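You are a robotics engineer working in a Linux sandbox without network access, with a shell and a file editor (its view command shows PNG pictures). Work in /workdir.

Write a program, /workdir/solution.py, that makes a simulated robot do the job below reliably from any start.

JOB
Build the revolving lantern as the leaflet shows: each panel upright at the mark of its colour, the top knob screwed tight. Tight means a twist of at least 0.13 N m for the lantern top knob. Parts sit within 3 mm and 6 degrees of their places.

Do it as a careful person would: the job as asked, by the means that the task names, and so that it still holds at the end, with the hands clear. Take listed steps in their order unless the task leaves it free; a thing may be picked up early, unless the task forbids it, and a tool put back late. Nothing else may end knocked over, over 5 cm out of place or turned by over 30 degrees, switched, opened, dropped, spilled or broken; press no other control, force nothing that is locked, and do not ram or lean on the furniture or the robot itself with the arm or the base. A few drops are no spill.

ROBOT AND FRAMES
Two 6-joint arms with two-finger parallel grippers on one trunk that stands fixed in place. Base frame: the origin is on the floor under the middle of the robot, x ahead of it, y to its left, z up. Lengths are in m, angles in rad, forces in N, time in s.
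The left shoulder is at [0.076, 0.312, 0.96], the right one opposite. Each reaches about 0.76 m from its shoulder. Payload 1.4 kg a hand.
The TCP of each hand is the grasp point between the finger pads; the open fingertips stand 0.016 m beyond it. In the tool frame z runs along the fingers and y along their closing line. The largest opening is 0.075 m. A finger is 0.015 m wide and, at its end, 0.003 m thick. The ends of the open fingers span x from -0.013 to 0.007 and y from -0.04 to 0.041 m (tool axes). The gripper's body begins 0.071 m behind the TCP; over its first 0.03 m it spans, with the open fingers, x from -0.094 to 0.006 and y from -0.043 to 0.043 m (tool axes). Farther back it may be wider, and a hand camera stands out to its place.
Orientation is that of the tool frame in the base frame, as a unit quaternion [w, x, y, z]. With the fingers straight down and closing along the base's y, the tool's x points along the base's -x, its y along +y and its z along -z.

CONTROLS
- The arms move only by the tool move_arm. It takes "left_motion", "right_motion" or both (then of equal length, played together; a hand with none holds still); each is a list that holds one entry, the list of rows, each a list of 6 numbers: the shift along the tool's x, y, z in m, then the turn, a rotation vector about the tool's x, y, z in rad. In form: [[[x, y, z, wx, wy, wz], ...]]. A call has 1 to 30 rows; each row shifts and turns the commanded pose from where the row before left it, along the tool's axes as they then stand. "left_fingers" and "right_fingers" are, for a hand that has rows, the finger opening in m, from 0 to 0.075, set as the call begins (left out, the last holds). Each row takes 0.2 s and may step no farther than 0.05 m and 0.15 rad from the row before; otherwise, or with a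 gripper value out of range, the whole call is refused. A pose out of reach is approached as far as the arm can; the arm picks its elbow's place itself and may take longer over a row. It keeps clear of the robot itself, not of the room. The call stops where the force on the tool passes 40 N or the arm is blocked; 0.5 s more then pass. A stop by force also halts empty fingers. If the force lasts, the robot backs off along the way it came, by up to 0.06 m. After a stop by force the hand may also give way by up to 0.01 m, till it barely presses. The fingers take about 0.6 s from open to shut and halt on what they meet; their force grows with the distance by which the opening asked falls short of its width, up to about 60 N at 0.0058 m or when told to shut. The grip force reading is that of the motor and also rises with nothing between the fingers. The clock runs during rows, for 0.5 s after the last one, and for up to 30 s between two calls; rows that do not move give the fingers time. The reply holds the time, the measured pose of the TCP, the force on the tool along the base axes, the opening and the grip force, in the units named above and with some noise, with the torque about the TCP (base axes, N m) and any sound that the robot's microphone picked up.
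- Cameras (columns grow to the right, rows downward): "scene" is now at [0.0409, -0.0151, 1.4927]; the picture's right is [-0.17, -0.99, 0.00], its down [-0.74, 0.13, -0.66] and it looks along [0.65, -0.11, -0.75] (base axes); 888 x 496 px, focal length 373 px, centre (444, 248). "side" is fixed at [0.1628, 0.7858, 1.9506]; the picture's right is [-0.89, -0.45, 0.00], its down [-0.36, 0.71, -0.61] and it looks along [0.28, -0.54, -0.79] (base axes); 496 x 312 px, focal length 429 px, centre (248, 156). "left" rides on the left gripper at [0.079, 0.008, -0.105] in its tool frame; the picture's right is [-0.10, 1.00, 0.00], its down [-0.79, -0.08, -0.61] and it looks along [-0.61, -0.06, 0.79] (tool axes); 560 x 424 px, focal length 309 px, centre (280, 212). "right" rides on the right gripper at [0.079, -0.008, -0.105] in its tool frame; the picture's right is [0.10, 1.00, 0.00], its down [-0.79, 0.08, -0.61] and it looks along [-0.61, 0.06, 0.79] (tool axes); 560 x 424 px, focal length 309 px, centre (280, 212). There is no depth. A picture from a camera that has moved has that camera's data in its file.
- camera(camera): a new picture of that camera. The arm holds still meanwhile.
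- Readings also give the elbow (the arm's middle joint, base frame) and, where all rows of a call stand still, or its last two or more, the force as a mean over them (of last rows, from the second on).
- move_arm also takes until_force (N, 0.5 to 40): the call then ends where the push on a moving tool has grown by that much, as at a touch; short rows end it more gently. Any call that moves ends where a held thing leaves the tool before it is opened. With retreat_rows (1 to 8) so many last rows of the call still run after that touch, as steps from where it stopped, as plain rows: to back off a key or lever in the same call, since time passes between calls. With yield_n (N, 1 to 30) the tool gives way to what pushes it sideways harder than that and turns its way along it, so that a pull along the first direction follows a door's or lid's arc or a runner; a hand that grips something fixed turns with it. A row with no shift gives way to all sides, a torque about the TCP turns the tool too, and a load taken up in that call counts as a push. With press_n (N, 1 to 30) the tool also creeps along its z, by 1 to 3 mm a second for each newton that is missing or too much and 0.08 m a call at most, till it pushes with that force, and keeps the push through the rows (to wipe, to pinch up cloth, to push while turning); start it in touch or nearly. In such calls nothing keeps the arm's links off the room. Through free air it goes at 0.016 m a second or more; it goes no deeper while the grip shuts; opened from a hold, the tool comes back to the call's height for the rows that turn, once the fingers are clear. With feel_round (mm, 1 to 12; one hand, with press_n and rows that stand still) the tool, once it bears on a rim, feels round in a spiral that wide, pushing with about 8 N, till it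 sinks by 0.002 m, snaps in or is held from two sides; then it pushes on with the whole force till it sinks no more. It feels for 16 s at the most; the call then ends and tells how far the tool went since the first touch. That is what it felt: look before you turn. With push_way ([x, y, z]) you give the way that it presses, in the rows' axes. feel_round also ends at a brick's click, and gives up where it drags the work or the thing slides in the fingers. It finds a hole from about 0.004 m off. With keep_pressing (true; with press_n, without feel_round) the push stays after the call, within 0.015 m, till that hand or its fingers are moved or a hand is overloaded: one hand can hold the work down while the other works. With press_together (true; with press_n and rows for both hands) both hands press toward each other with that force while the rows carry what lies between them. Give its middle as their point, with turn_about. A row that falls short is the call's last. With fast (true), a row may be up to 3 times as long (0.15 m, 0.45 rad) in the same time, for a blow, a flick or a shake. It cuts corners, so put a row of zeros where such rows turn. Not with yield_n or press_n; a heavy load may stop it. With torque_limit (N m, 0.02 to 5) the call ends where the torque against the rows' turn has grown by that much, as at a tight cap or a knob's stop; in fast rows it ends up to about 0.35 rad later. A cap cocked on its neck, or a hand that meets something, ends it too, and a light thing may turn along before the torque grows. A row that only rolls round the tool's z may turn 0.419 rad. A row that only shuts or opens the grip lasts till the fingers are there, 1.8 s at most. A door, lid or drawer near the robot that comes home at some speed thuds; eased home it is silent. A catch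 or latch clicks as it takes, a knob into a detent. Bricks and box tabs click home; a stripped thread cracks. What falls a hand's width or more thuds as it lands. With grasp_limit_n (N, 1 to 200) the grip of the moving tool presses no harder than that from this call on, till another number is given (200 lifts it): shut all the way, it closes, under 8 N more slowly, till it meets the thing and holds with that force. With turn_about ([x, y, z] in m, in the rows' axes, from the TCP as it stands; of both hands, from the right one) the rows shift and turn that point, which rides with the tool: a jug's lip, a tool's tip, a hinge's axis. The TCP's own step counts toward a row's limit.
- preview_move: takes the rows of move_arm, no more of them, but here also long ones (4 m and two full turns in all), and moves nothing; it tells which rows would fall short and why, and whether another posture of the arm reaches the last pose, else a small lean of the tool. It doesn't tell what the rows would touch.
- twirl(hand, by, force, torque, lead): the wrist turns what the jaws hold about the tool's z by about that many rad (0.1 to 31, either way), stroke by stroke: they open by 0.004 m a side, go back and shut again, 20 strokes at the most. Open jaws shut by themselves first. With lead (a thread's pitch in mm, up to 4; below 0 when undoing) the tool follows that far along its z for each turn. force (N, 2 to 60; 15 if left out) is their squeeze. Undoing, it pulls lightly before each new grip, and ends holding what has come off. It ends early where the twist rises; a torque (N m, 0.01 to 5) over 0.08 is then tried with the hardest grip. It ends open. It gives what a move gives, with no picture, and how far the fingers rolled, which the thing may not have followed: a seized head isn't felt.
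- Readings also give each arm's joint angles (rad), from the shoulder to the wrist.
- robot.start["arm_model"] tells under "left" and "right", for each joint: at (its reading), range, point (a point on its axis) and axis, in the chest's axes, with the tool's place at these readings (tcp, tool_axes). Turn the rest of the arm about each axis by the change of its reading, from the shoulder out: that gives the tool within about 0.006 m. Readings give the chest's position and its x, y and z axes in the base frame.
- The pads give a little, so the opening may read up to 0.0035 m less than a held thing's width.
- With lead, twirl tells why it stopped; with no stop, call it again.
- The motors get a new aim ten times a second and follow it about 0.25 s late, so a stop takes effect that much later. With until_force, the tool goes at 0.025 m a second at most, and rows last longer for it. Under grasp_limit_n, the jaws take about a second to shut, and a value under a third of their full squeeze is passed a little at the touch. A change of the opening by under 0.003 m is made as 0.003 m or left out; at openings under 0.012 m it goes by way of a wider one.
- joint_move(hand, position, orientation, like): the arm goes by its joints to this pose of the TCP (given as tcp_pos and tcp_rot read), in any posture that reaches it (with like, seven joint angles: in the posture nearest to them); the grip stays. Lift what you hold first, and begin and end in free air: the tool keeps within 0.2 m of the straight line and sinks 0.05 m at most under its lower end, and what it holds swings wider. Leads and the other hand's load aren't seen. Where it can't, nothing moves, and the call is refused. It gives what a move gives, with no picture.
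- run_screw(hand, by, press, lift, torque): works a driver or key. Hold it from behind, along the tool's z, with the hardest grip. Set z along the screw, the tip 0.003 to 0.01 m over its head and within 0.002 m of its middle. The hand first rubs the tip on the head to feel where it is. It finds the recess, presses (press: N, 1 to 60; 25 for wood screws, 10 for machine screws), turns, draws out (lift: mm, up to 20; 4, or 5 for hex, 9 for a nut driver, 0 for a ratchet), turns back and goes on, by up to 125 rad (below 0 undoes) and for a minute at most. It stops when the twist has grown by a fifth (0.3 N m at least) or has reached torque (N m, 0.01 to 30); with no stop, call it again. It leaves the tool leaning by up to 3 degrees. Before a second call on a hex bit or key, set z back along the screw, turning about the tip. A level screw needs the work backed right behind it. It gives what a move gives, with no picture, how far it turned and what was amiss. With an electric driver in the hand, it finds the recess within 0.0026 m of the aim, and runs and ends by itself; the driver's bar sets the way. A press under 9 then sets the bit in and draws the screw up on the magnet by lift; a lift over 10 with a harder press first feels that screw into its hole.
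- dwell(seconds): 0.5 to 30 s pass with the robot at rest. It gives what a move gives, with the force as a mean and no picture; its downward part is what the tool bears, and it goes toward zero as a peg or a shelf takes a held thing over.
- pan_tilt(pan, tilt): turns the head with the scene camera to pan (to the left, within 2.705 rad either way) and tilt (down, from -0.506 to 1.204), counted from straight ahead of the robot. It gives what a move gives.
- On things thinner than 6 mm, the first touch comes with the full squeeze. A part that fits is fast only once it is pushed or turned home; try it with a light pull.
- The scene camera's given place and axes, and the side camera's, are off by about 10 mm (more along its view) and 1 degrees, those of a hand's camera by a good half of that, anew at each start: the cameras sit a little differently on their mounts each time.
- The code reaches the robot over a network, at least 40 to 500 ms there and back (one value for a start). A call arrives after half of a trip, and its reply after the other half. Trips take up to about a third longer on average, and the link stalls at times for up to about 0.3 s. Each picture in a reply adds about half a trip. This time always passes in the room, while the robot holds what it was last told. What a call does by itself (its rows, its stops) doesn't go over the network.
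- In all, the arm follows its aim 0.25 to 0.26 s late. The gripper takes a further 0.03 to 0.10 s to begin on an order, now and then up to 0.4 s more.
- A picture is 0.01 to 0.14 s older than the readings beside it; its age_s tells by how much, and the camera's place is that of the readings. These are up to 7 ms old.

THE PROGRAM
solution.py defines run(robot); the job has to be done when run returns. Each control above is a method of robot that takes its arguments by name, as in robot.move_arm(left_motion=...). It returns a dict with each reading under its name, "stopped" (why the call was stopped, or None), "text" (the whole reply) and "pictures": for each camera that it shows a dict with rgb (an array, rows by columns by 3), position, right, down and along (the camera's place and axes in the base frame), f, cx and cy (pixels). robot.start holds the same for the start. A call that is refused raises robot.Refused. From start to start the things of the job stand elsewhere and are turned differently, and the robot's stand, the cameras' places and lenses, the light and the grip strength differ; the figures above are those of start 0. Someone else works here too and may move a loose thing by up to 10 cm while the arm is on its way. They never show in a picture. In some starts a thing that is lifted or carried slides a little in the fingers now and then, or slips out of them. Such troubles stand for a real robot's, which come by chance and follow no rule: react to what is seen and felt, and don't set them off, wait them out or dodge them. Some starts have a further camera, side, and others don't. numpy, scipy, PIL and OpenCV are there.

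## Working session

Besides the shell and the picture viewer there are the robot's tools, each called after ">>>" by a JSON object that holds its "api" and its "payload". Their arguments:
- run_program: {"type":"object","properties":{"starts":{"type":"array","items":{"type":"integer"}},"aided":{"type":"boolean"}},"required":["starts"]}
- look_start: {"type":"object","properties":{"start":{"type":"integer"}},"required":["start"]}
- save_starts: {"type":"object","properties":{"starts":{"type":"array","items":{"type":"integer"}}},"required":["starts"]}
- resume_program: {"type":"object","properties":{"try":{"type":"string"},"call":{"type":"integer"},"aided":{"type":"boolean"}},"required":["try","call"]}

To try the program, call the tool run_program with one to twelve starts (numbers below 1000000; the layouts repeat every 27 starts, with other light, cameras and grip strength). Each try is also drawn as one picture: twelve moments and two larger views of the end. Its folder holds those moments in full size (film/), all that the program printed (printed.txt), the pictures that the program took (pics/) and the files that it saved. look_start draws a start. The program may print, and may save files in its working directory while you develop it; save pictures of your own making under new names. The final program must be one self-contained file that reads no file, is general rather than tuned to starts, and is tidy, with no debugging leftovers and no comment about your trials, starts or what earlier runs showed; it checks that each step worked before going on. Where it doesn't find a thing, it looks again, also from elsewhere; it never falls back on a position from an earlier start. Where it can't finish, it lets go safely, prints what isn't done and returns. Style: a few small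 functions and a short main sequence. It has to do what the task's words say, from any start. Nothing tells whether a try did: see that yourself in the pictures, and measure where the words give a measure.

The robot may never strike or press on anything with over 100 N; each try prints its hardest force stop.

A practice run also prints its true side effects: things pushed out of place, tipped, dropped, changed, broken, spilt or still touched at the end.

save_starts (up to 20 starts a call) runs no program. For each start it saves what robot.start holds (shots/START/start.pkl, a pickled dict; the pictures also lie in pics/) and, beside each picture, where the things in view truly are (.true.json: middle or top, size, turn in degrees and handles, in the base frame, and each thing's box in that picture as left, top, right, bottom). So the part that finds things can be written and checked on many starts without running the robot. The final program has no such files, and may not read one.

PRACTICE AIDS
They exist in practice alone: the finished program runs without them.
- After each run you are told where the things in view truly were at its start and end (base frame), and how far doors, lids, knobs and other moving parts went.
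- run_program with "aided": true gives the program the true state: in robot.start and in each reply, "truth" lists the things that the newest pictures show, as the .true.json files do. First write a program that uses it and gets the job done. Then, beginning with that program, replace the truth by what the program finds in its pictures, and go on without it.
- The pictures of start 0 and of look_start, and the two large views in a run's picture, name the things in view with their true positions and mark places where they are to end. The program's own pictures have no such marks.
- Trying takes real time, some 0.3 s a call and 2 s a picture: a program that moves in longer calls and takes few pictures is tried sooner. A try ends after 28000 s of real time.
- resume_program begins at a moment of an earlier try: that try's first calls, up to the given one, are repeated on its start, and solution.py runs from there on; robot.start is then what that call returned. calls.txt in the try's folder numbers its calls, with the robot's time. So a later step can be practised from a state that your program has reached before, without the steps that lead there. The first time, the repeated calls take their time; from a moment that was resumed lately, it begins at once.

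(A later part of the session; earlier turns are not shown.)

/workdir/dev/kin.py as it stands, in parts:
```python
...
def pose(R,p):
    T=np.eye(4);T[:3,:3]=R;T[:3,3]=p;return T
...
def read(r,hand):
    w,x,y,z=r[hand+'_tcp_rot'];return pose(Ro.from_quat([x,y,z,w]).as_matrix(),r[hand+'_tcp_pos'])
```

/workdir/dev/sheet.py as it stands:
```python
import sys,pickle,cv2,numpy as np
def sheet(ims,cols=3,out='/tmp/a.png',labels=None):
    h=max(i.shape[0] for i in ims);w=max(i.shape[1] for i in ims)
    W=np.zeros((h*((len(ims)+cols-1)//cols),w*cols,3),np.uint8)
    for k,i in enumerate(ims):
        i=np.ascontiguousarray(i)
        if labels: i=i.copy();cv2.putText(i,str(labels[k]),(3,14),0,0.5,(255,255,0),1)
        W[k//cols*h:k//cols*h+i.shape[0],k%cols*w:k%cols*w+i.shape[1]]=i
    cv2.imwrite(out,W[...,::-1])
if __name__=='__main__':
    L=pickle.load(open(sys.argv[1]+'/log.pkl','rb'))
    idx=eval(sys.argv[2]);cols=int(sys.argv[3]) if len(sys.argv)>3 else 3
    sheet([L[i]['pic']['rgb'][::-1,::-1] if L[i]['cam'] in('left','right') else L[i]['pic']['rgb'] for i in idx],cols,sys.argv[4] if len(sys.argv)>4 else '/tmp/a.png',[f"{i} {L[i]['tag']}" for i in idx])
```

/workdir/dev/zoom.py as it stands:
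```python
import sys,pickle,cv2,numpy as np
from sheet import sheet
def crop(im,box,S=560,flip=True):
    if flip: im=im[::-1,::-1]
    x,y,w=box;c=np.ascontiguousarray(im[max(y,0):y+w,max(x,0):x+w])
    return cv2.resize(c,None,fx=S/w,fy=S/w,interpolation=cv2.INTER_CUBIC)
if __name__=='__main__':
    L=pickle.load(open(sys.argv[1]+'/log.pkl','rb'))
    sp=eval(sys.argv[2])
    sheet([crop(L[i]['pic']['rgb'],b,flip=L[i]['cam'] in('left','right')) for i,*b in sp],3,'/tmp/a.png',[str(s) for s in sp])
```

View /tmp/a.png

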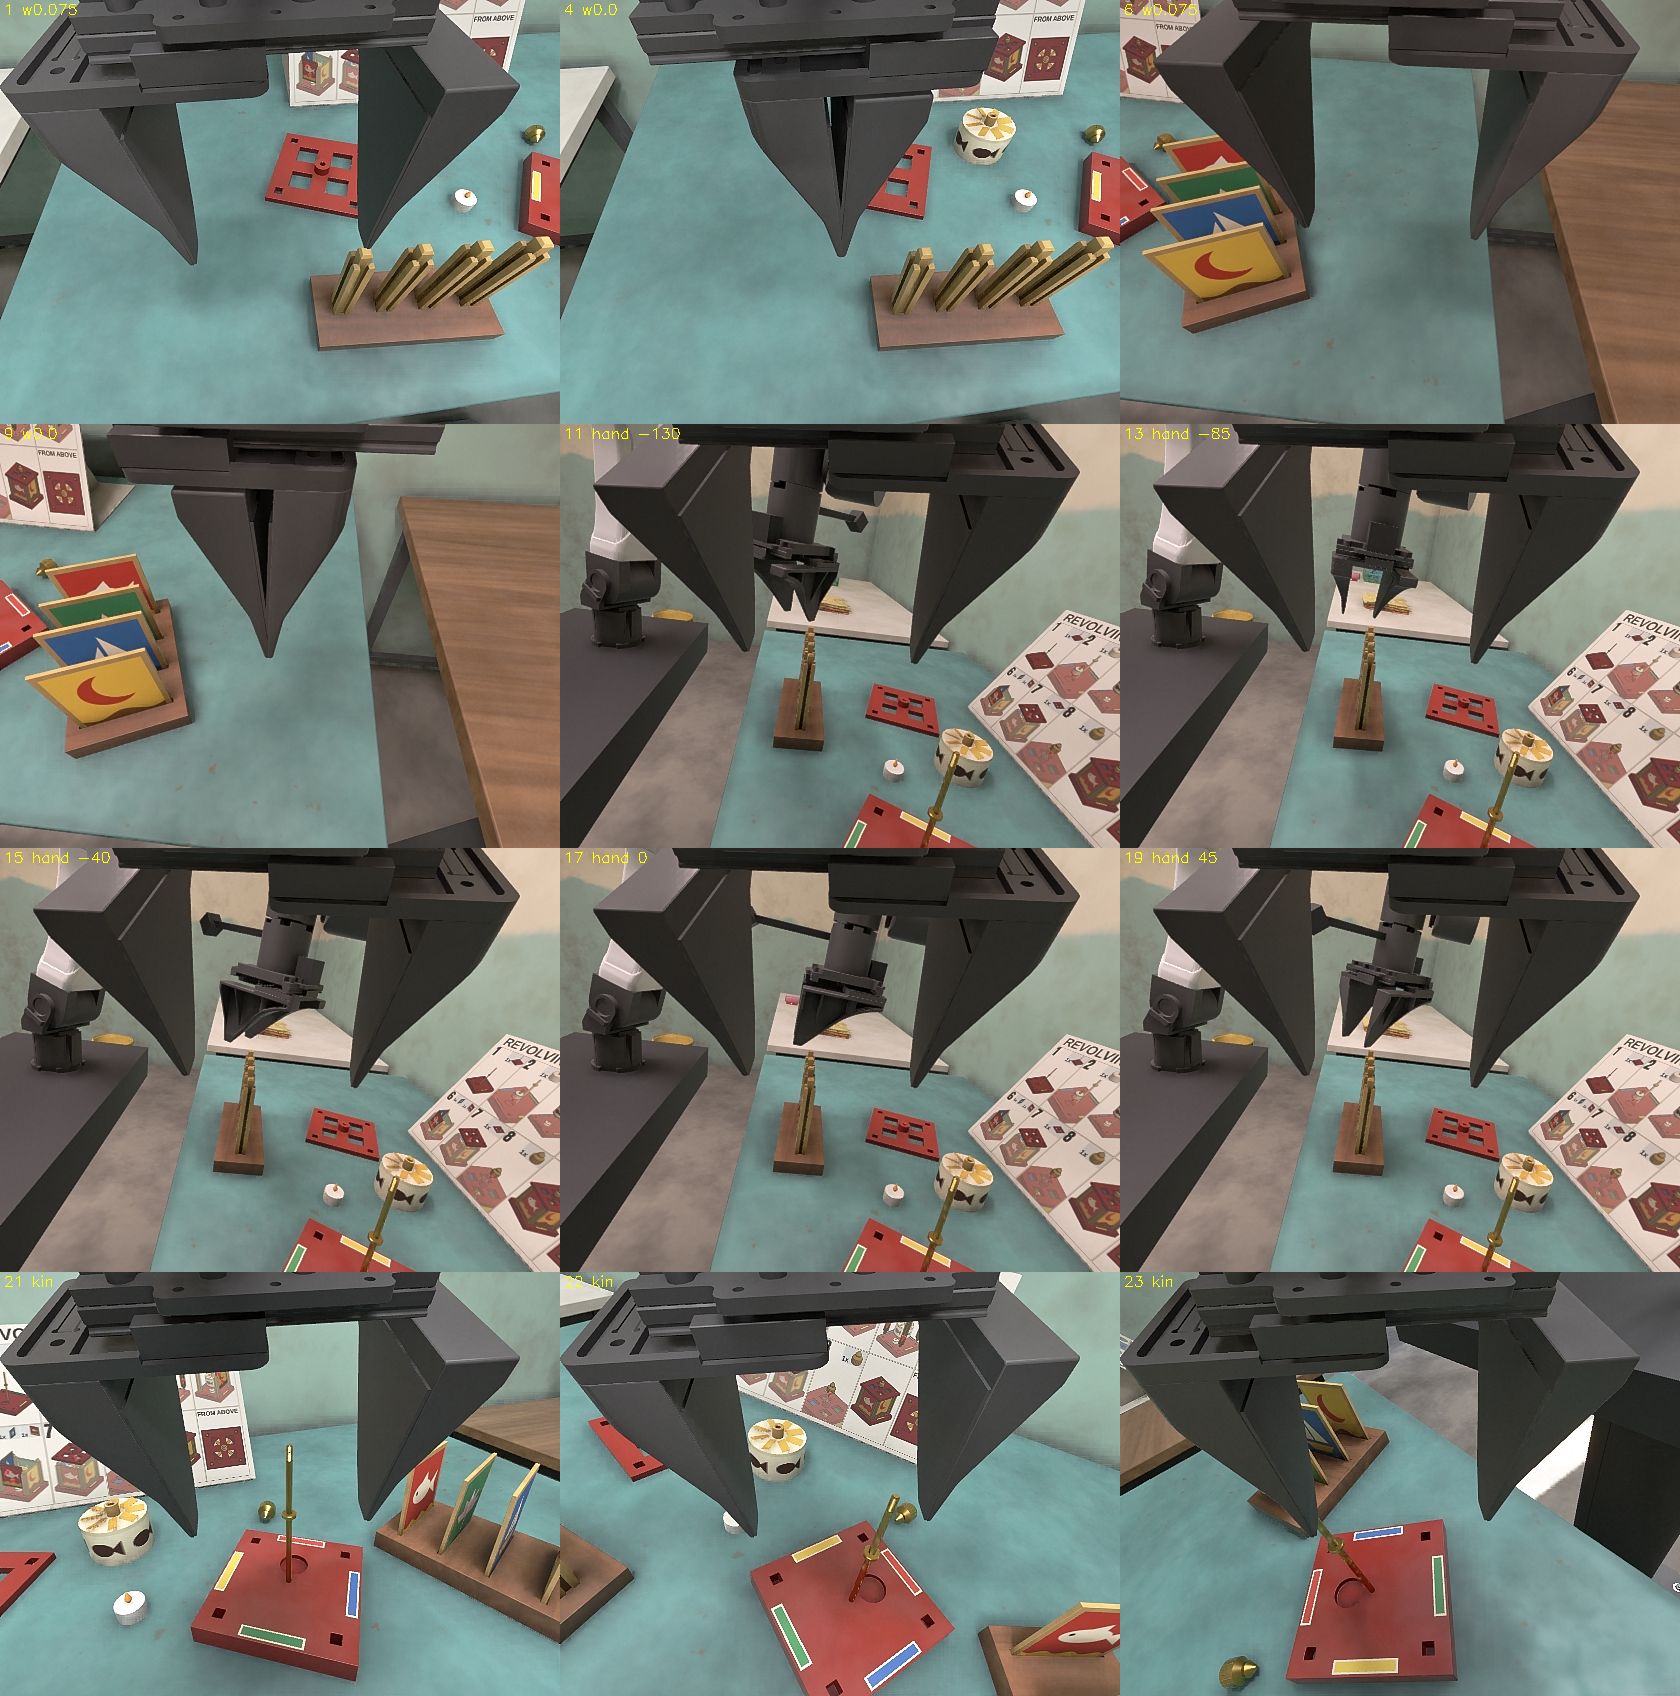

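```bash
cd /workdir; python3 dev/zoom.py runs/005_start1 "[(15,190,20,180),(17,170,20,180),(13,170,20,180),(4,190,90,180),(1,70,90,180),(1,320,70,200)]"; python3 - <<'E'
import pickle,numpy as np
L=pickle.load(open('/workdir/runs/005_start1/log.pkl','rb'))
print(L[21]['truth'][:3]); print(L[21]['read'].keys())
E
```

```text
[{'name': 'lantern base', 'centre': [0.468, -0.008, 0.83], 'size': [0.152, 0.152, 0.18], 'yaw': 56.0, 'tilt': 0, 'foot_top_z': [0.74, 0.92]}, {'name': 'battery tea light', 'centre': [0.503, 0.154, 0.755], 'size': [0.03, 0.03, 0.031], 'yaw': 111.0, 'tilt': 0, 'foot_top_z': [0.74, 0.771]}, {'name': 'paper fish drum', 'centre': [0.627, 0.173, 0.774], 'size': [0.08, 0.08, 0.068], 'yaw': -176.0, 'tilt': 0, 'foot_top_z': [0.74, 0.808]}]
dict_keys(['stopped', 'time_s', 'left_tcp_pos', 'left_tcp_rot', 'left_contact_force', 'left_ft_torque', 'left_gripper_width', 'left_finger_force', 'left_joint angles', 'left_elbow', 'right_tcp_pos', 'right_tcp_rot', 'right_contact_force', 'right_ft_torque', 'right_gripper_width', 'right_finger_force', 'right_joint angles', 'right_elbow', "left joints allow a turn about the tool's z of", 'chest position', 'chest axes', 'head pan, tilt'])
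```

View /tmp/a.png

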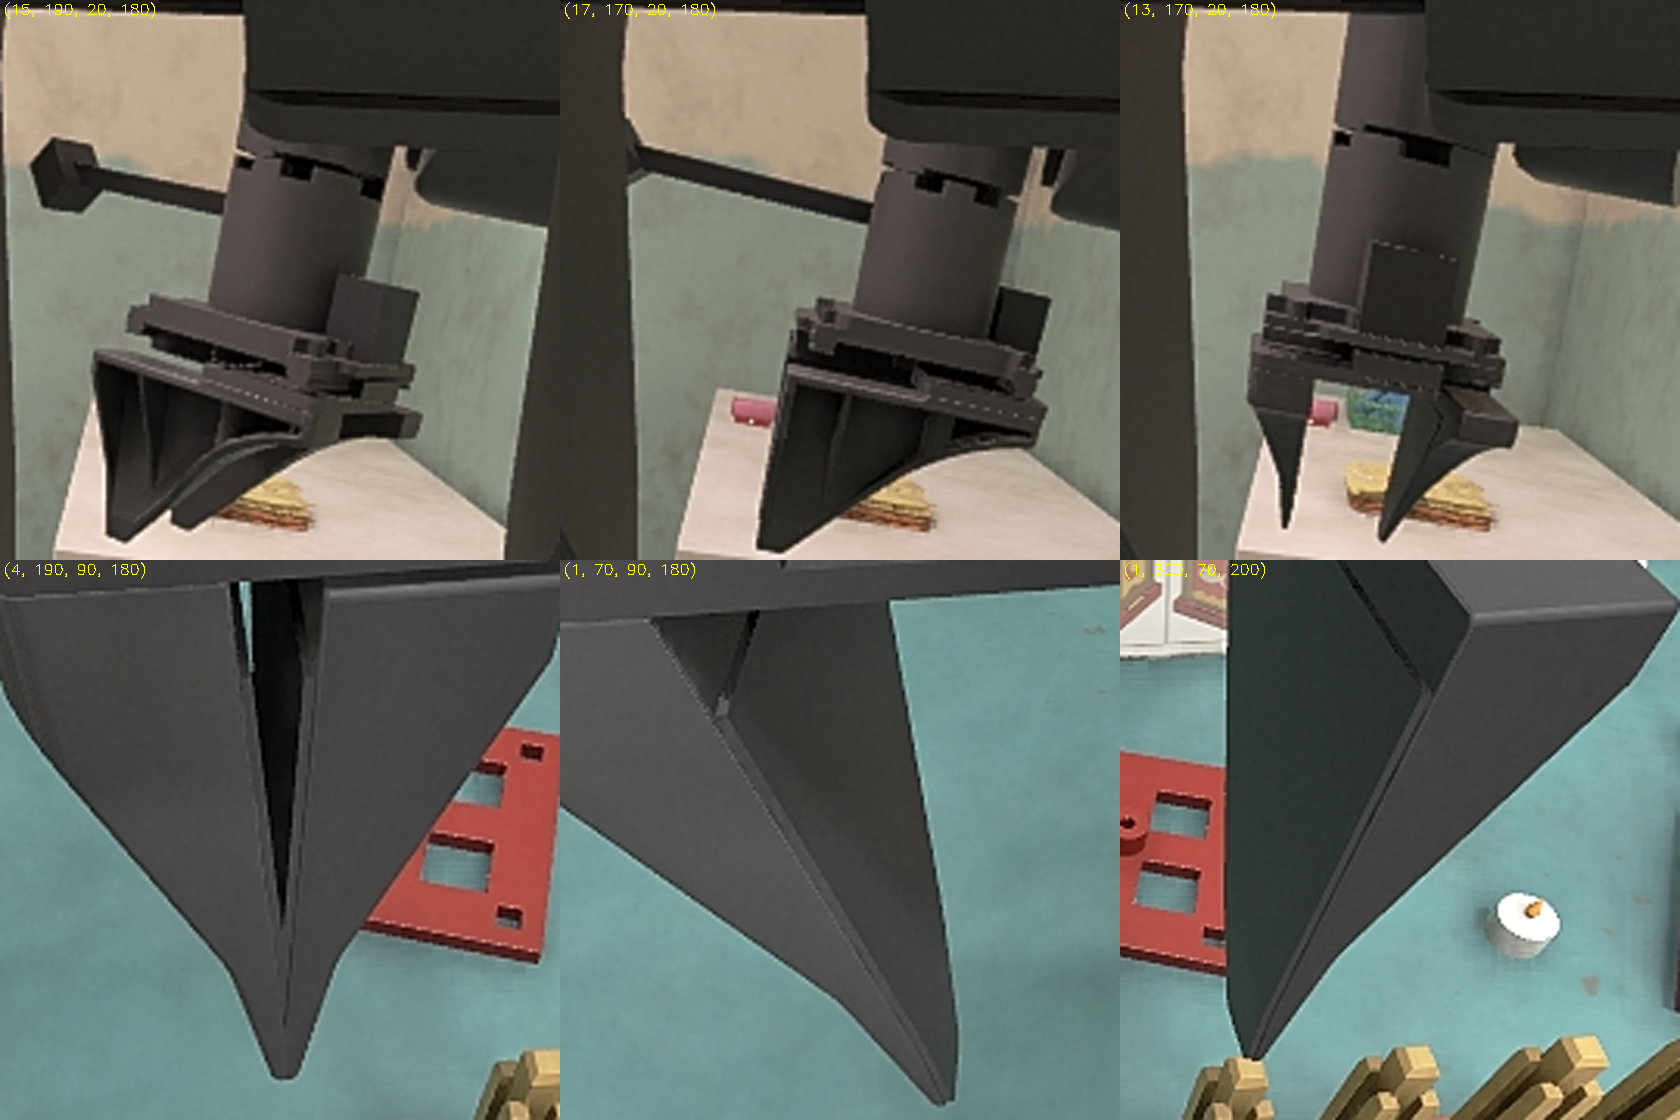

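```bash
cd /workdir; mkdir -p src; cat > src/p1_geometry.py <<'E'
import cv2
import numpy as np
from scipy.spatial import ConvexHull
from scipy.spatial.transform import Rotation

MM = 0.001
DEG = np.pi / 180
UP = np.array([0.0, 0.0, 1.0])
TABLE = 0.74
SIDE = {"left": 1, "right": -1}


# ---------------------------------------------------------------- frames

def turn(vector):
    return Rotation.from_rotvec(vector).as_matrix()


def rx(a):
    return turn([a, 0, 0])


def ry(a):
    return turn([0, a, 0])


def rz(a):
    return turn([0, 0, a])


def frame(R=np.eye(3), p=(0, 0, 0)):
    T = np.eye(4)
    T[:3, :3], T[:3, 3] = R, p
    return T


def inverse(T):
    return frame(T[:3, :3].T, -T[:3, :3].T @ T[:3, 3])


def apply(T, points):
    return np.asarray(points) @ T[:3, :3].T + T[:3, 3]


def shifted(T, by):
    return frame(T[:3, :3], T[:3, 3] + by)


def nudge(d):
    """The frame that a shift and a rotation vector lead to."""
    return frame(turn(d[3:]), d[:3])


def gap(A, B):
    """The shift and the rotation vector from frame A to frame B, in A's axes."""
    D = inverse(A) @ B
    return np.r_[D[:3, 3], Rotation.from_matrix(D[:3, :3]).as_rotvec()]


def unit(v):
    return v / (np.linalg.norm(v, axis=-1, keepdims=True) + 1e-12)


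def heading(v):
    return np.arctan2(v[1], v[0])


def wrap(a, period=2 * np.pi):
    return (a + period / 2) % period - period / 2


def lean(T):
    """How far the frame's z axis is from upright."""
    return np.arccos(np.clip(T[2, 2], -1, 1))


def upright(T):
    """The frame turned the shortest way so that its z axis points up."""
    return frame(turn(unit(np.cross(T[:3, 2], UP)) * lean(T)) @ T[:3, :3], T[:3, 3])


E
cat > src/p2_shapes.py <<'E'
# ---------------------------------------------------------------- shapes

MATERIALS = ["table", "red", "wood", "block", "brass", "white", "yellow", "green", "blue", "grey", "rim", "other"]
M = {name: i for i, name in enumerate(MATERIALS)}


def box(material, *levels, at=(0, 0)):
    """A convex stack of rectangles: levels are (z, half width, half depth) in mm."""
    return material, np.array([(at[0] + i * a, at[1] + j * b, z)
                               for z, a, b in levels for i in (-1, 1) for j in (-1, 1)]) * MM


def lathe(material, *levels, at=(0, 0)):
    """A convex stack of circles: levels are (z, radius) in mm."""
    angles = np.arange(24) * np.pi / 12
    return material, np.array([(at[0] + 1.005 * r * np.cos(a), at[1] + 1.005 * r * np.sin(a), z)
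                               for z, r in levels for a in angles]) * MM


def patch(material, z, a, b, at=(0, 0)):
    """A flat mark or the mouth of a hole."""
    return box(material, (z, a, b), (z + 0.04, a, b), at=at)


def quarter(solid, k):
    return solid[0], solid[1] @ rz(k * np.pi / 2).T


class Shape:
    """Convex solids with points along their edges, for drawing, fitting and keeping clear."""

    def __init__(self, solids, spacing=2.5 * MM):
        hulls = [ConvexHull(points) for _, points in solids]
        faces = [np.unique(h.equations.round(7), axis=0) for h in hulls]
        most = max(map(len, faces))
        self.planes = np.array([np.vstack([f] + [f[:1]] * (most - len(f))) for f in faces])
        self.material = np.array([M[name] for name, _ in solids])
        self.centres = np.array([(h.min_bound + h.max_bound) / 2 for h in hulls])
        self.radii = np.array([np.linalg.norm(h.points - c, axis=1).max() for h, c in zip(hulls, self.centres)])
        self.corners = np.vstack([points for _, points in solids])
        self.middle = (self.corners.min(0) + self.corners.max(0)) / 2
        rows = np.array([row for hull in hulls for row in self.edge_points(hull, spacing)])
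        self.points, self.tangents, self.sides = rows[:, :3], rows[:, 3:6], rows[:, 6:12].reshape(-1, 2, 3)
        self.length, self.sharp = rows[:, 12], rows[:, 13] > 0

    @staticmethod
    def edge_points(hull, spacing):
        thick = (hull.max_bound - hull.min_bound).min() > 0.5 * MM
        for i, neighbours in enumerate(hull.neighbors):
            for corner, j in enumerate(neighbours):
                m, n = hull.equations[i, :3], hull.equations[j, :3]
                a, b = hull.points[np.delete(hull.simplices[i], corner)]
                length = np.linalg.norm(b - a)
                if i < j and m @ n < 0.9999 and length > 0.3 * MM:
                    count = max(1, round(length / spacing))
                    for t in (np.arange(count) + 0.5) / count:
                        yield np.r_[a + t * (b - a), (b - a) / length, m, n, length / count, thick and m @ n < 0.5]

    def cast(self, origin, rays):
        """How far each unit ray goes till it meets the shape, and the material there."""
        to = self.centres - origin
        along = rays @ to.T
        i, k = np.nonzero((to ** 2).sum(1) - along ** 2 < self.radii ** 2)
        depth = np.full(along.shape, np.inf)
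        rate = np.einsum("npk,nk->np", self.planes[k, :, :3], rays[i]) + 1e-12
        t = -(self.planes @ np.r_[origin, 1])[k] / rate
        enter, leave = np.where(rate < 0, t, -np.inf).max(1), np.where(rate > 0, t, np.inf).min(1)
        depth[i, k] = np.where((enter < leave) & (enter > 0), enter, np.inf)
        return depth.min(1), self.material[depth.argmin(1)]

    def distance(self, points):
        """A lower bound of each point's distance from the shape."""
        return (np.einsum("spk,nk->nsp", self.planes[:, :, :3], points) + self.planes[:, :, 3]).max(2).min(1)


E
cat > src/p3_parts.py <<'E'
# ---------------------------------------------------------------- the kit and the hand (mm, z = 0 at the foot)
G = dict(base=76, bh=20, hole=56, hs=5.3, mk=69.5, ml=30, mw=6, mb=2, rec=26, rr=15.7, rod=3, cz=100, ch=4, cr=7,
         roof=73, rh=8, rhs=5.6, win=28, ws=16, boss=12, rho=3.7,
         lr=15, lh=17, fr=3.2, dr=40, dh=52, hub=7,
         pw=9, pg=2.5, p0=13, p1=136, pt=5, pc=3.6, pl=3, rl=5, rc=1.3,
         aw=50.5, at=2, ah=119, af=5, kr=13, kb=15, kn=5, k1=20.5, kf=6, k2=23)
MARKS = {"yellow": 0, "green": 1, "blue": 2, "red": 3}


def base_shape(g=G):
    solids = [box("red", (0, g['base'], g['base']), (g['bh'], g['base'], g['base'])),
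              lathe("other", (g['bh'], g['rr']), (g['bh'] + .04, g['rr']), at=(0, -g['rec'])),
              lathe("brass", (g['bh'], g['rod']), (179, g['rod']), (180, 2)), lathe("brass", (g['cz'], g['cr']), (g['cz'] + g['ch'], g['cr']))]
    for colour, k in MARKS.items():
        solids += [quarter(solid, k) for solid in (patch("other", g['bh'], g['hs'], g['hs'], (g['hole'], g['hole'])), patch("white", g['bh'], g['mw'], g['ml'], (g['mk'], 0)),
                                                   patch(colour, g['bh'] + .1, g['mw'] - g['mb'], g['ml'] - g['mb'], (g['mk'], 0)))]
    return Shape(solids, 4 * MM)


def roof_shape(g=G):
    solids = [box("red", (0, g['roof'], g['roof']), (g['rh'], g['roof'], g['roof'])), lathe("red", (g['rh'], g['boss']), (24, g['boss'])),
              lathe("other", (24, g['rho']), (24.04, g['rho']))]
    for k in range(4):
        solids += [quarter(patch("other", g['rh'], g['rhs'], g['rhs'], (g['hole'], g['hole'])), k), quarter(patch("other", g['rh'], g['ws'], g['ws'], (g['win'], g['win'])), k)]
    return Shape(solids, 4 * MM)


def post_shape(g=G):
    h = (g['pw'] - g['pg']) / 2
    c = g['pg'] + h
    top = box("wood", (g['p1'], h - g['rc'] / 2, h - g['rc'] / 2), at=(c + g['rc'] / 2,) * 2)[1]
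    rail = ("wood", np.vstack([box("wood", (g['p0'], h, h), (g['p1'] - g['rl'], h, h), at=(c, c))[1], top]))
    core = box("wood", (0, g['pc'], g['pc']), (g['pl'], g['pt'], g['pt']), (148 - g['pl'], g['pt'], g['pt']), (148, g['pc'], g['pc']))
    return Shape([core] + [quarter(rail, k) for k in range(4)])


def panel_shape(colour, g=G):
    return Shape([box("rim", (0, g['aw'], g['at']), (g['ah'], g['aw'], g['at']))] +
                 [box(colour, (g['af'], g['aw'] - g['af'], 0.02), (g['ah'] - g['af'], g['aw'] - g['af'], 0.02), at=(0, s * (g['at'] + .02))) for s in (-1, 1)], 3 * MM)


def light_shape(g=G):
    return Shape([lathe("white", (0, g['lr']), (g['lh'], g['lr'])), lathe("brass", (g['lh'], 2), (22, g['fr']), (31, 0.6))], 2 * MM)


def drum_shape(g=G):
    return Shape([lathe("white", (0, g['dr']), (g['dh'], g['dr'])), lathe("wood", (g['dh'], g['hub']), (68, g['hub']))], 3 * MM)


def knob_shape(g=G):
    return Shape([lathe("brass", (0, g['kr'] - 1.5), (2, g['kr']), (g['kb'], g['kr']), (g['k1'], g['kn'])), lathe("brass", (g['k1'], g['kn']), (g['k2'], g['kf']), (33, 0.8))], 1.5 * MM)


def stand_shape(g=G):
    return Shape([box("block", (0, 100, 40), (24, 100, 40))], 5 * MM)


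def rack_shape(g=G):
    return Shape([box("block", (0, 65, 100), (26, 65, 100))], 5 * MM)


def finger_shape(side, g=G):
    blade = [(4, 0, 16), (-2, 0, 16), (4, 2, 16), (-2, 2, 16), (-13, 0, 0), (5, 2, -57), (5, 24, -57), (-48, 2, -50), (-48, 20, -57)]
    foot = [(x, y, z) for x in (6, -90) for y in (2, 26) for z in (-55, -70)]
    return Shape([("grey", np.array(points) * [1, side, 1] * MM) for points in (blade, foot)], 2 * MM)


PALM = Shape([box("grey", (-100, 48, 48), (-60, 48, 48), at=(-43, 0))], 10 * MM)


E
cat > src/p4_vision.py <<'E'
# ---------------------------------------------------------------- seeing

# Per material: mean and spread of log red/green, log blue/green and log brightness, against the table's.
TINTS = {
    "table": ([0, 0, -0.1], [0.08, 0.05, 0.4]),
    "red": ([1.2, -0.03, -0.3], [0.25, 0.08, 0.5]),
    "wood": ([0.55, -0.35, -0.2], [0.09, 0.08, 0.5]),
    "block": ([0.68, -0.14, -0.2], [0.08, 0.08, 0.4]),
    "brass": ([0.55, -0.65, -0.3], [0.2, 0.2, 0.5]),
    "white": ([0.40, -0.04, 0.3], [0.07, 0.07, 0.3]),
    "yellow": ([0.55, -0.75, 0.2], [0.08, 0.15, 0.3]),
    "green": ([-0.25, -0.3, -0.2], [0.2, 0.1, 0.4]),
    "blue": ([-0.1, 0.45, -0.1], [0.2, 0.12, 0.4]),
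    "grey": ([0.35, 0.03, -0.8], [0.08, 0.05, 0.35]),
    "rim": ([0.55, -0.33, 0.15], [0.08, 0.08, 0.35]),
    "other": ([0.4, -0.1, -0.3], [0.6, 0.5, 1.2]),
}


class Body:
    """A shape at a place."""

    def __init__(self, name, shape, pose):
        self.name, self.shape, self.pose = name, shape, pose

    def cast(self, origin, rays):
        return self.shape.cast(apply(inverse(self.pose), origin), rays @ self.pose[:3, :3])

    @property
    def middle(self):
        return apply(self.pose, self.shape.middle)


def cast(bodies, origin, rays):
    """Per ray: the distance to the nearest body, its material and its number (-1 for none)."""
    depth, material, owner = np.full(len(rays), np.inf), np.full(len(rays), M["other"]), np.full(len(rays), -1)
    for number, body in enumerate(bodies):
        d, m = body.cast(origin, rays)
        nearer = d < depth
        depth[nearer], material[nearer], owner[nearer] = d[nearer], m[nearer], number
    return depth, material, owner


def sample(image, pixels):
    """The image's values at these places; the middle of its first pixel is (0.5, 0.5)."""
    xy = (pixels.reshape(len(pixels), -1, 2) - 0.5).astype(np.float32)
    return cv2.remap(image, xy, None, cv2.INTER_LINEAR, borderMode=cv2.BORDER_REPLICATE).reshape(pixels.shape[:-1] + image.shape[2:])


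class View:
    """A picture, the place of its camera and how much each pixel looks like each material."""

    def __init__(self, picture, pose=None, table_tint=None):
        self.image = picture["rgb"].astype(np.float32)
        self.f, self.centre = picture["f"], np.array([picture["cx"], picture["cy"]])
        axes = np.array([picture["right"], picture["down"], picture["along"]]).T
        self.pose = frame(Rotation.from_matrix(axes).as_matrix(), picture["position"]) if pose is None else pose
        self.screens = []
        logs = np.log(cv2.GaussianBlur(self.image, (0, 0), 0.6) + 10)
        tint = np.dstack([logs[..., 0] - logs[..., 1], logs[..., 2] - logs[..., 1], logs.mean(2)])
        self.table_tint = self.find_table_tint(tint, table_tint)
        self.tint = tint - self.table_tint
        self.looks = likeness(self.tint)

    def find_table_tint(self, tint, earlier):
        pixels = np.mgrid[4:self.image.shape[1]:8, 4:self.image.shape[0]:8].reshape(2, -1).T
        spots = self.on_level(pixels, TABLE)
        values = tint[pixels[:, 1], pixels[:, 0]][(np.abs(spots[:, :2] - [0.55, 0]) < [0.3, 0.55]).all(1)]
        teal = values[(values[:, 0] < -0.08) & (np.abs(values[:, 1]) < 0.22) & (values[:, 2] > 4)]
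        if len(teal) < 100 and earlier is not None:
            return earlier
        return np.median(teal, axis=0) if len(teal) else np.array([-0.38, 0, 4.9])

    def project(self, points):
        local = apply(inverse(self.pose), points)
        return local[..., :2] / np.maximum(local[..., 2:], 0.01) * self.f + self.centre

    def rays(self, pixels):
        return unit(np.c_[(pixels - self.centre) / self.f, np.ones(len(pixels))]) @ self.pose[:3, :3].T

    def on_level(self, pixels, height):
        rays = self.rays(pixels)
        return self.pose[:3, 3] + rays * ((height - self.pose[2, 3]) / np.minimum(rays[:, 2:], -1e-3))

    def inside(self, pixels, border=3):
        return ((pixels > border) & (pixels < np.array(self.image.shape[1::-1]) - border)).all(-1)


def likeness(tint):
    looks = []
    for mean, spread in TINTS.values():
        d2 = (((tint - np.float32(mean)) / np.float32(spread)) ** 2).sum(-1)
        looks.append((1 + d2 / 8) ** -5.5 / np.prod(spread))
    looks = np.array(looks, np.float32)
    looks /= looks.sum(0)
    looks[M["wood"]] = looks[M["rim"]] = looks[M["wood"]] + looks[M["rim"]]
    looks[M["brass"]] = looks[M["yellow"]] = looks[M["brass"]] + looks[M["yellow"]]
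    return looks


class Outline:
    """The points of the bodies' edges that a view should show, and the materials on their two sides."""

    def __init__(self, view, bodies, others, creases=False):
        eye, rows = view.pose[:3, 3], []
        for body in bodies:
            shape, R = body.shape, body.pose[:3, :3]
            facing = np.einsum("nsk,nk->ns", shape.sides, apply(inverse(body.pose), eye) - shape.points) > 0
            crease = facing.all(1) & shape.sharp & creases
            use = (facing[:, 0] != facing[:, 1]) | crease
            rows.append(np.c_[apply(body.pose, shape.points[use]), shape.tangents[use] @ R.T, shape.length[use]])
        rows = np.vstack(rows)
        rows = rows[view.inside(view.project(rows[:, :3])) & ((rows[:, :3] - eye) @ view.pose[:3, 2] > 0.02)]
        points, pixels = rows[:, :3], view.project(rows[:, :3])
        along = view.project(points + rows[:, 3:6] * rows[:, 6:]) - pixels
        normals = unit(along)[:, ::-1] * [1, -1]
        rays = view.rays(np.vstack([pixels, pixels - 1.2 * normals, pixels + 1.2 * normals]))
        depth, material, owner = (a.reshape(3, -1) for a in cast(bodies + others + view.screens, eye, rays))
        distance = np.linalg.norm(points - eye, axis=1)
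        own = (owner[1:] >= 0) & (owner[1:] < len(bodies))
        clear = (depth[0] > distance - 1 * MM) & (own | (depth[1:] > distance - 1 * MM)).all(0)
        keep = clear & own.any(0) & (creases | (material[1] != material[2]))
        self.view, self.points, self.pixels, self.normals = view, points[keep], pixels[keep], normals[keep]
        self.material, self.own = material[1:, keep], own[:, keep] & (material[1:, keep] != M["other"])
        self.weight = np.minimum(np.linalg.norm(along[keep], axis=1) / 4, 1) * np.where(self.material[0] == self.material[1], 0.3, 1)

    def measure(self, reach):
        """Score each place across each edge point: is an edge there, with the right materials beside it?"""
        steps = np.arange(-reach - 2, reach + 2.1, 0.5)
        lines = self.pixels[:, None] + self.normals[:, None] * steps[:, None]
        tangents = self.normals[:, None, ::-1] * [1, -1]
        colours = sum(sample(self.view.image, lines + t * tangents) for t in (-1.2, 0, 1.2)) / 3
        change = np.linalg.norm(colours[:, 5:-3] - colours[:, 3:-5], axis=2)
        step = np.zeros(change.shape)
        for side, sign in ((0, 1), (1, -1)):
            for material in np.unique(self.material[side, self.own[side]]):
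                rows = self.own[side] & (self.material[side] == material)
                look = sample(self.view.looks[material], lines[rows])
                near, far = (look[:, :-8], look[:, 8:])[::sign]
                behind = self.material[1 - side, rows, None]
                share = np.where(behind == material, 1, np.where(behind == M["other"], 0.6, 0.85))
                step[rows] += np.where(behind == material, near * far, near * (1 - share * far)) / self.own[:, rows].sum(0)[:, None]
        peak = np.pad((change[:, 1:-1] >= change[:, :-2]) & (change[:, 1:-1] > change[:, 2:]), ((0, 0), (1, 1)))
        before, after = np.roll(change, 1, 1), np.roll(change, -1, 1)
        self.offsets = steps[4:-4] + peak * 0.25 * (after - before) / (2 * change - before - after + 1e-6)
        self.scores = peak * step * change / (change + 12)

    def motion(self, pivot):
        """How far each point moves across its edge, in pixels, as the bodies shift and turn about the pivot frame."""
        local = apply(inverse(self.view.pose), self.points)
        slope = np.c_[self.normals, -(self.normals * local[:, :2]).sum(1) / local[:, 2]] * self.view.f / local[:, 2:]
        slope = slope @ self.view.pose[:3, :3].T @ pivot[:3, :3]
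        return np.c_[slope, np.cross(apply(inverse(pivot), self.points), slope)]


def fit(views, bodies, others, pivot, spread, reaches=(12, 5, 2.5, 2)):
    """Move the bodies, as one, onto their edges in the views.

    spread is how far they may be off along and about the pivot frame's axes. Returns the share of the edges
    that were found, their number, and the information matrix of the result.
    """
    start, prior = pivot, np.diag(np.asarray(spread, float) ** -2)
    share, count, information = 0.0, 0.0, np.zeros((6, 6))
    for reach in reaches:
        outlines = [o for o in (Outline(v, bodies, others, creases=reach <= 2) for v in views) if len(o.points)]
        if not outlines:
            return 0.0, 0.0, information
        for outline in outlines:
            outline.measure(reach)
        J = np.vstack([o.motion(pivot) for o in outlines])
        offsets, scores, weight = (np.concatenate([getattr(o, a) for o in outlines]) for a in ("offsets", "scores", "weight"))
        so_far, d = gap(start, pivot), np.zeros(6)
        for width in np.geomspace(reach * 0.6, max(reach * 0.12, 0.5), 8):
            miss = offsets - (J @ d)[:, None]
            vote = scores ** 2 * np.exp(-0.5 * (miss / width) ** 2)
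            w = weight * vote.sum(1) / (vote.sum(1) + 0.05) / max(width, 0.7) ** 2
            aim = (vote * offsets).sum(1) / (vote.sum(1) + 1e-9)
            information = J.T @ (J * w[:, None])
            d = np.linalg.solve(information + prior, J.T @ (w * aim) - prior @ so_far)
        count = (weight * ((scores > 0.15) & (np.abs(offsets - (J @ d)[:, None]) < 1)).any(1)).sum()
        share = count / weight.sum()
        move = pivot @ nudge(d) @ inverse(pivot)
        pivot = move @ pivot
        for body in bodies:
            body.pose = move @ body.pose
    return share, count, information


E
cat > dev/lib.py <<'E'
import glob,sys,pickle
for _f in sorted(glob.glob('/workdir/src/p*.py')): exec(compile(open(_f).read(),_f,'exec'))
from sheet import sheet
np.set_printoptions(precision=4,suppress=True,linewidth=170)
def draw(view,bodies,others=[],S=1,flip=True,box=None,creases=True):
    im=cv2.resize(view.image.astype(np.uint8),None,fx=S,fy=S,interpolation=cv2.INTER_CUBIC)
    for b in bodies:
        o=Outline(view,[b],[x for x in bodies+others if x is not b],creases)
        for p in o.pixels:
            x,y=(p*S).astype(int);im[y:y+1+(S>2),x:x+1+(S>2)]=(255,0,255)
    if box is not None:
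        x,y,w=[int(v*S) for v in box];im=im[max(y,0):y+w,max(x,0):x+w]
    return np.ascontiguousarray(im[::-1,::-1] if flip else im)
PAL=np.array([(90,160,160),(200,30,30),(170,130,70),(110,60,40),(255,160,0),(255,255,255),(255,255,0),(0,200,0),(0,0,255),(60,60,60),(240,210,150),(255,0,255)],np.uint8)
def classes(view,flip=True):
    im=PAL[view.looks.argmax(0)];return np.ascontiguousarray(im[::-1,::-1] if flip else im)
def readpose(r,h):
    w,x,y,z=r[h+'_tcp_rot'];return frame(Rotation.from_quat([x,y,z,w]).as_matrix(),r[h+'_tcp_pos'])
E
cat > dev/truthworld.py <<'E'
from lib import *
import json
def shapes(g=G):
    return {'lantern base':base_shape(g),'battery tea light':light_shape(g),'paper fish drum':drum_shape(g),'grooved post':post_shape(g),'carp panel':panel_shape('red',g),'moon panel':panel_shape('yellow',g),'lotus panel':panel_shape('green',g),'boat panel':panel_shape('blue',g),'lantern roof':roof_shape(g),'lantern top knob':knob_shape(g),'slotted block':rack_shape(g),'post block':stand_shape(g)}
SH=shapes()
FING=[finger_shape(s) for s in (1,-1)]
def truth_bodies(s):
    T={}
    for f in glob.glob(f'/workdir/shots/{s%27}/pics/*.true.json')+glob.glob(f'/workdir/shots/{s%27+27}/pics/*.true.json'):
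        for t in json.load(open(f))['things']: T[(t['name'],tuple(t['centre']))]=t
    out=[]
    for (n,c),t in sorted(T.items()):
        R=rz(t['yaw']*DEG)
        if 'knob' in n: R=R@rx(np.pi/2)
        out.append(Body(n,SH[n],frame(R,np.array(c)-R@SH[n].middle)))
    return out
def hand_bodies(T,w):
    return [Body('finger',FING[i],T@frame(p=(0,s*w/2,0))) for i,s in enumerate((1,-1))]+[Body('palm',PALM,T)]
E
cat > /tmp/m.py <<'E'
import sys;sys.path.insert(0,'dev')
from truthworld import *
import time
ims=[]
for run,s,idx in (('005_start1',1,(21,40)),('005_start8',8,(22,41)),('004_start0',0,(10,13))):
  L=pickle.load(open(f'runs/{run}/log.pkl','rb'))
  for i in idx:
    e=L[i];t=time.time();v=View(e['pic']);h=e['cam']
    v.screens=hand_bodies(readpose(e['read'],h),e['read'][h+'_gripper_width'])
    B=truth_bodies(s);t1=time.time()
    r=fit([v],B,[],v.pose,[.01]*3+[.07]*3,(40,20,10,5,2.5,2));print(r[:2],t1-t,time.time()-t1,v.table_tint)
    ims+=[draw(v,B),classes(v)]
sheet(ims,4)
E
python3 /tmp/m.py
```

```text
(np.float64(0.6923920964402827), np.float64(773.8233984008563)) 0.15309739112854004 0.271878719329834 [-0.2672 -0.0125  5.0532]
(np.float64(0.7717449260181549), np.float64(782.0167476550445)) 0.10241365432739258 0.4668755531311035 [-0.1672 -0.0316  4.9507]
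(np.float64(0.6499195980836759), np.float64(545.4873229532586)) 0.1057577133178711 0.20445966720581055 [-0.2407 -0.0421  4.7993]
(np.float64(0.6709548181010728), np.float64(588.4094570685244)) 0.10096025466918945 0.4882640838623047 [-0.2538  0.0127  5.0165]
(np.float64(0.6157779685935498), np.float64(454.0676950498807)) 0.09078788757324219 0.25039243698120117 [-0.2817 -0.014   5.0069]
(np.float64(0.21876966522446067), np.float64(49.3188757647492)) 0.08846068382263184 0.09258770942687988 [-0.2448 -0.0096  4.9801]
```

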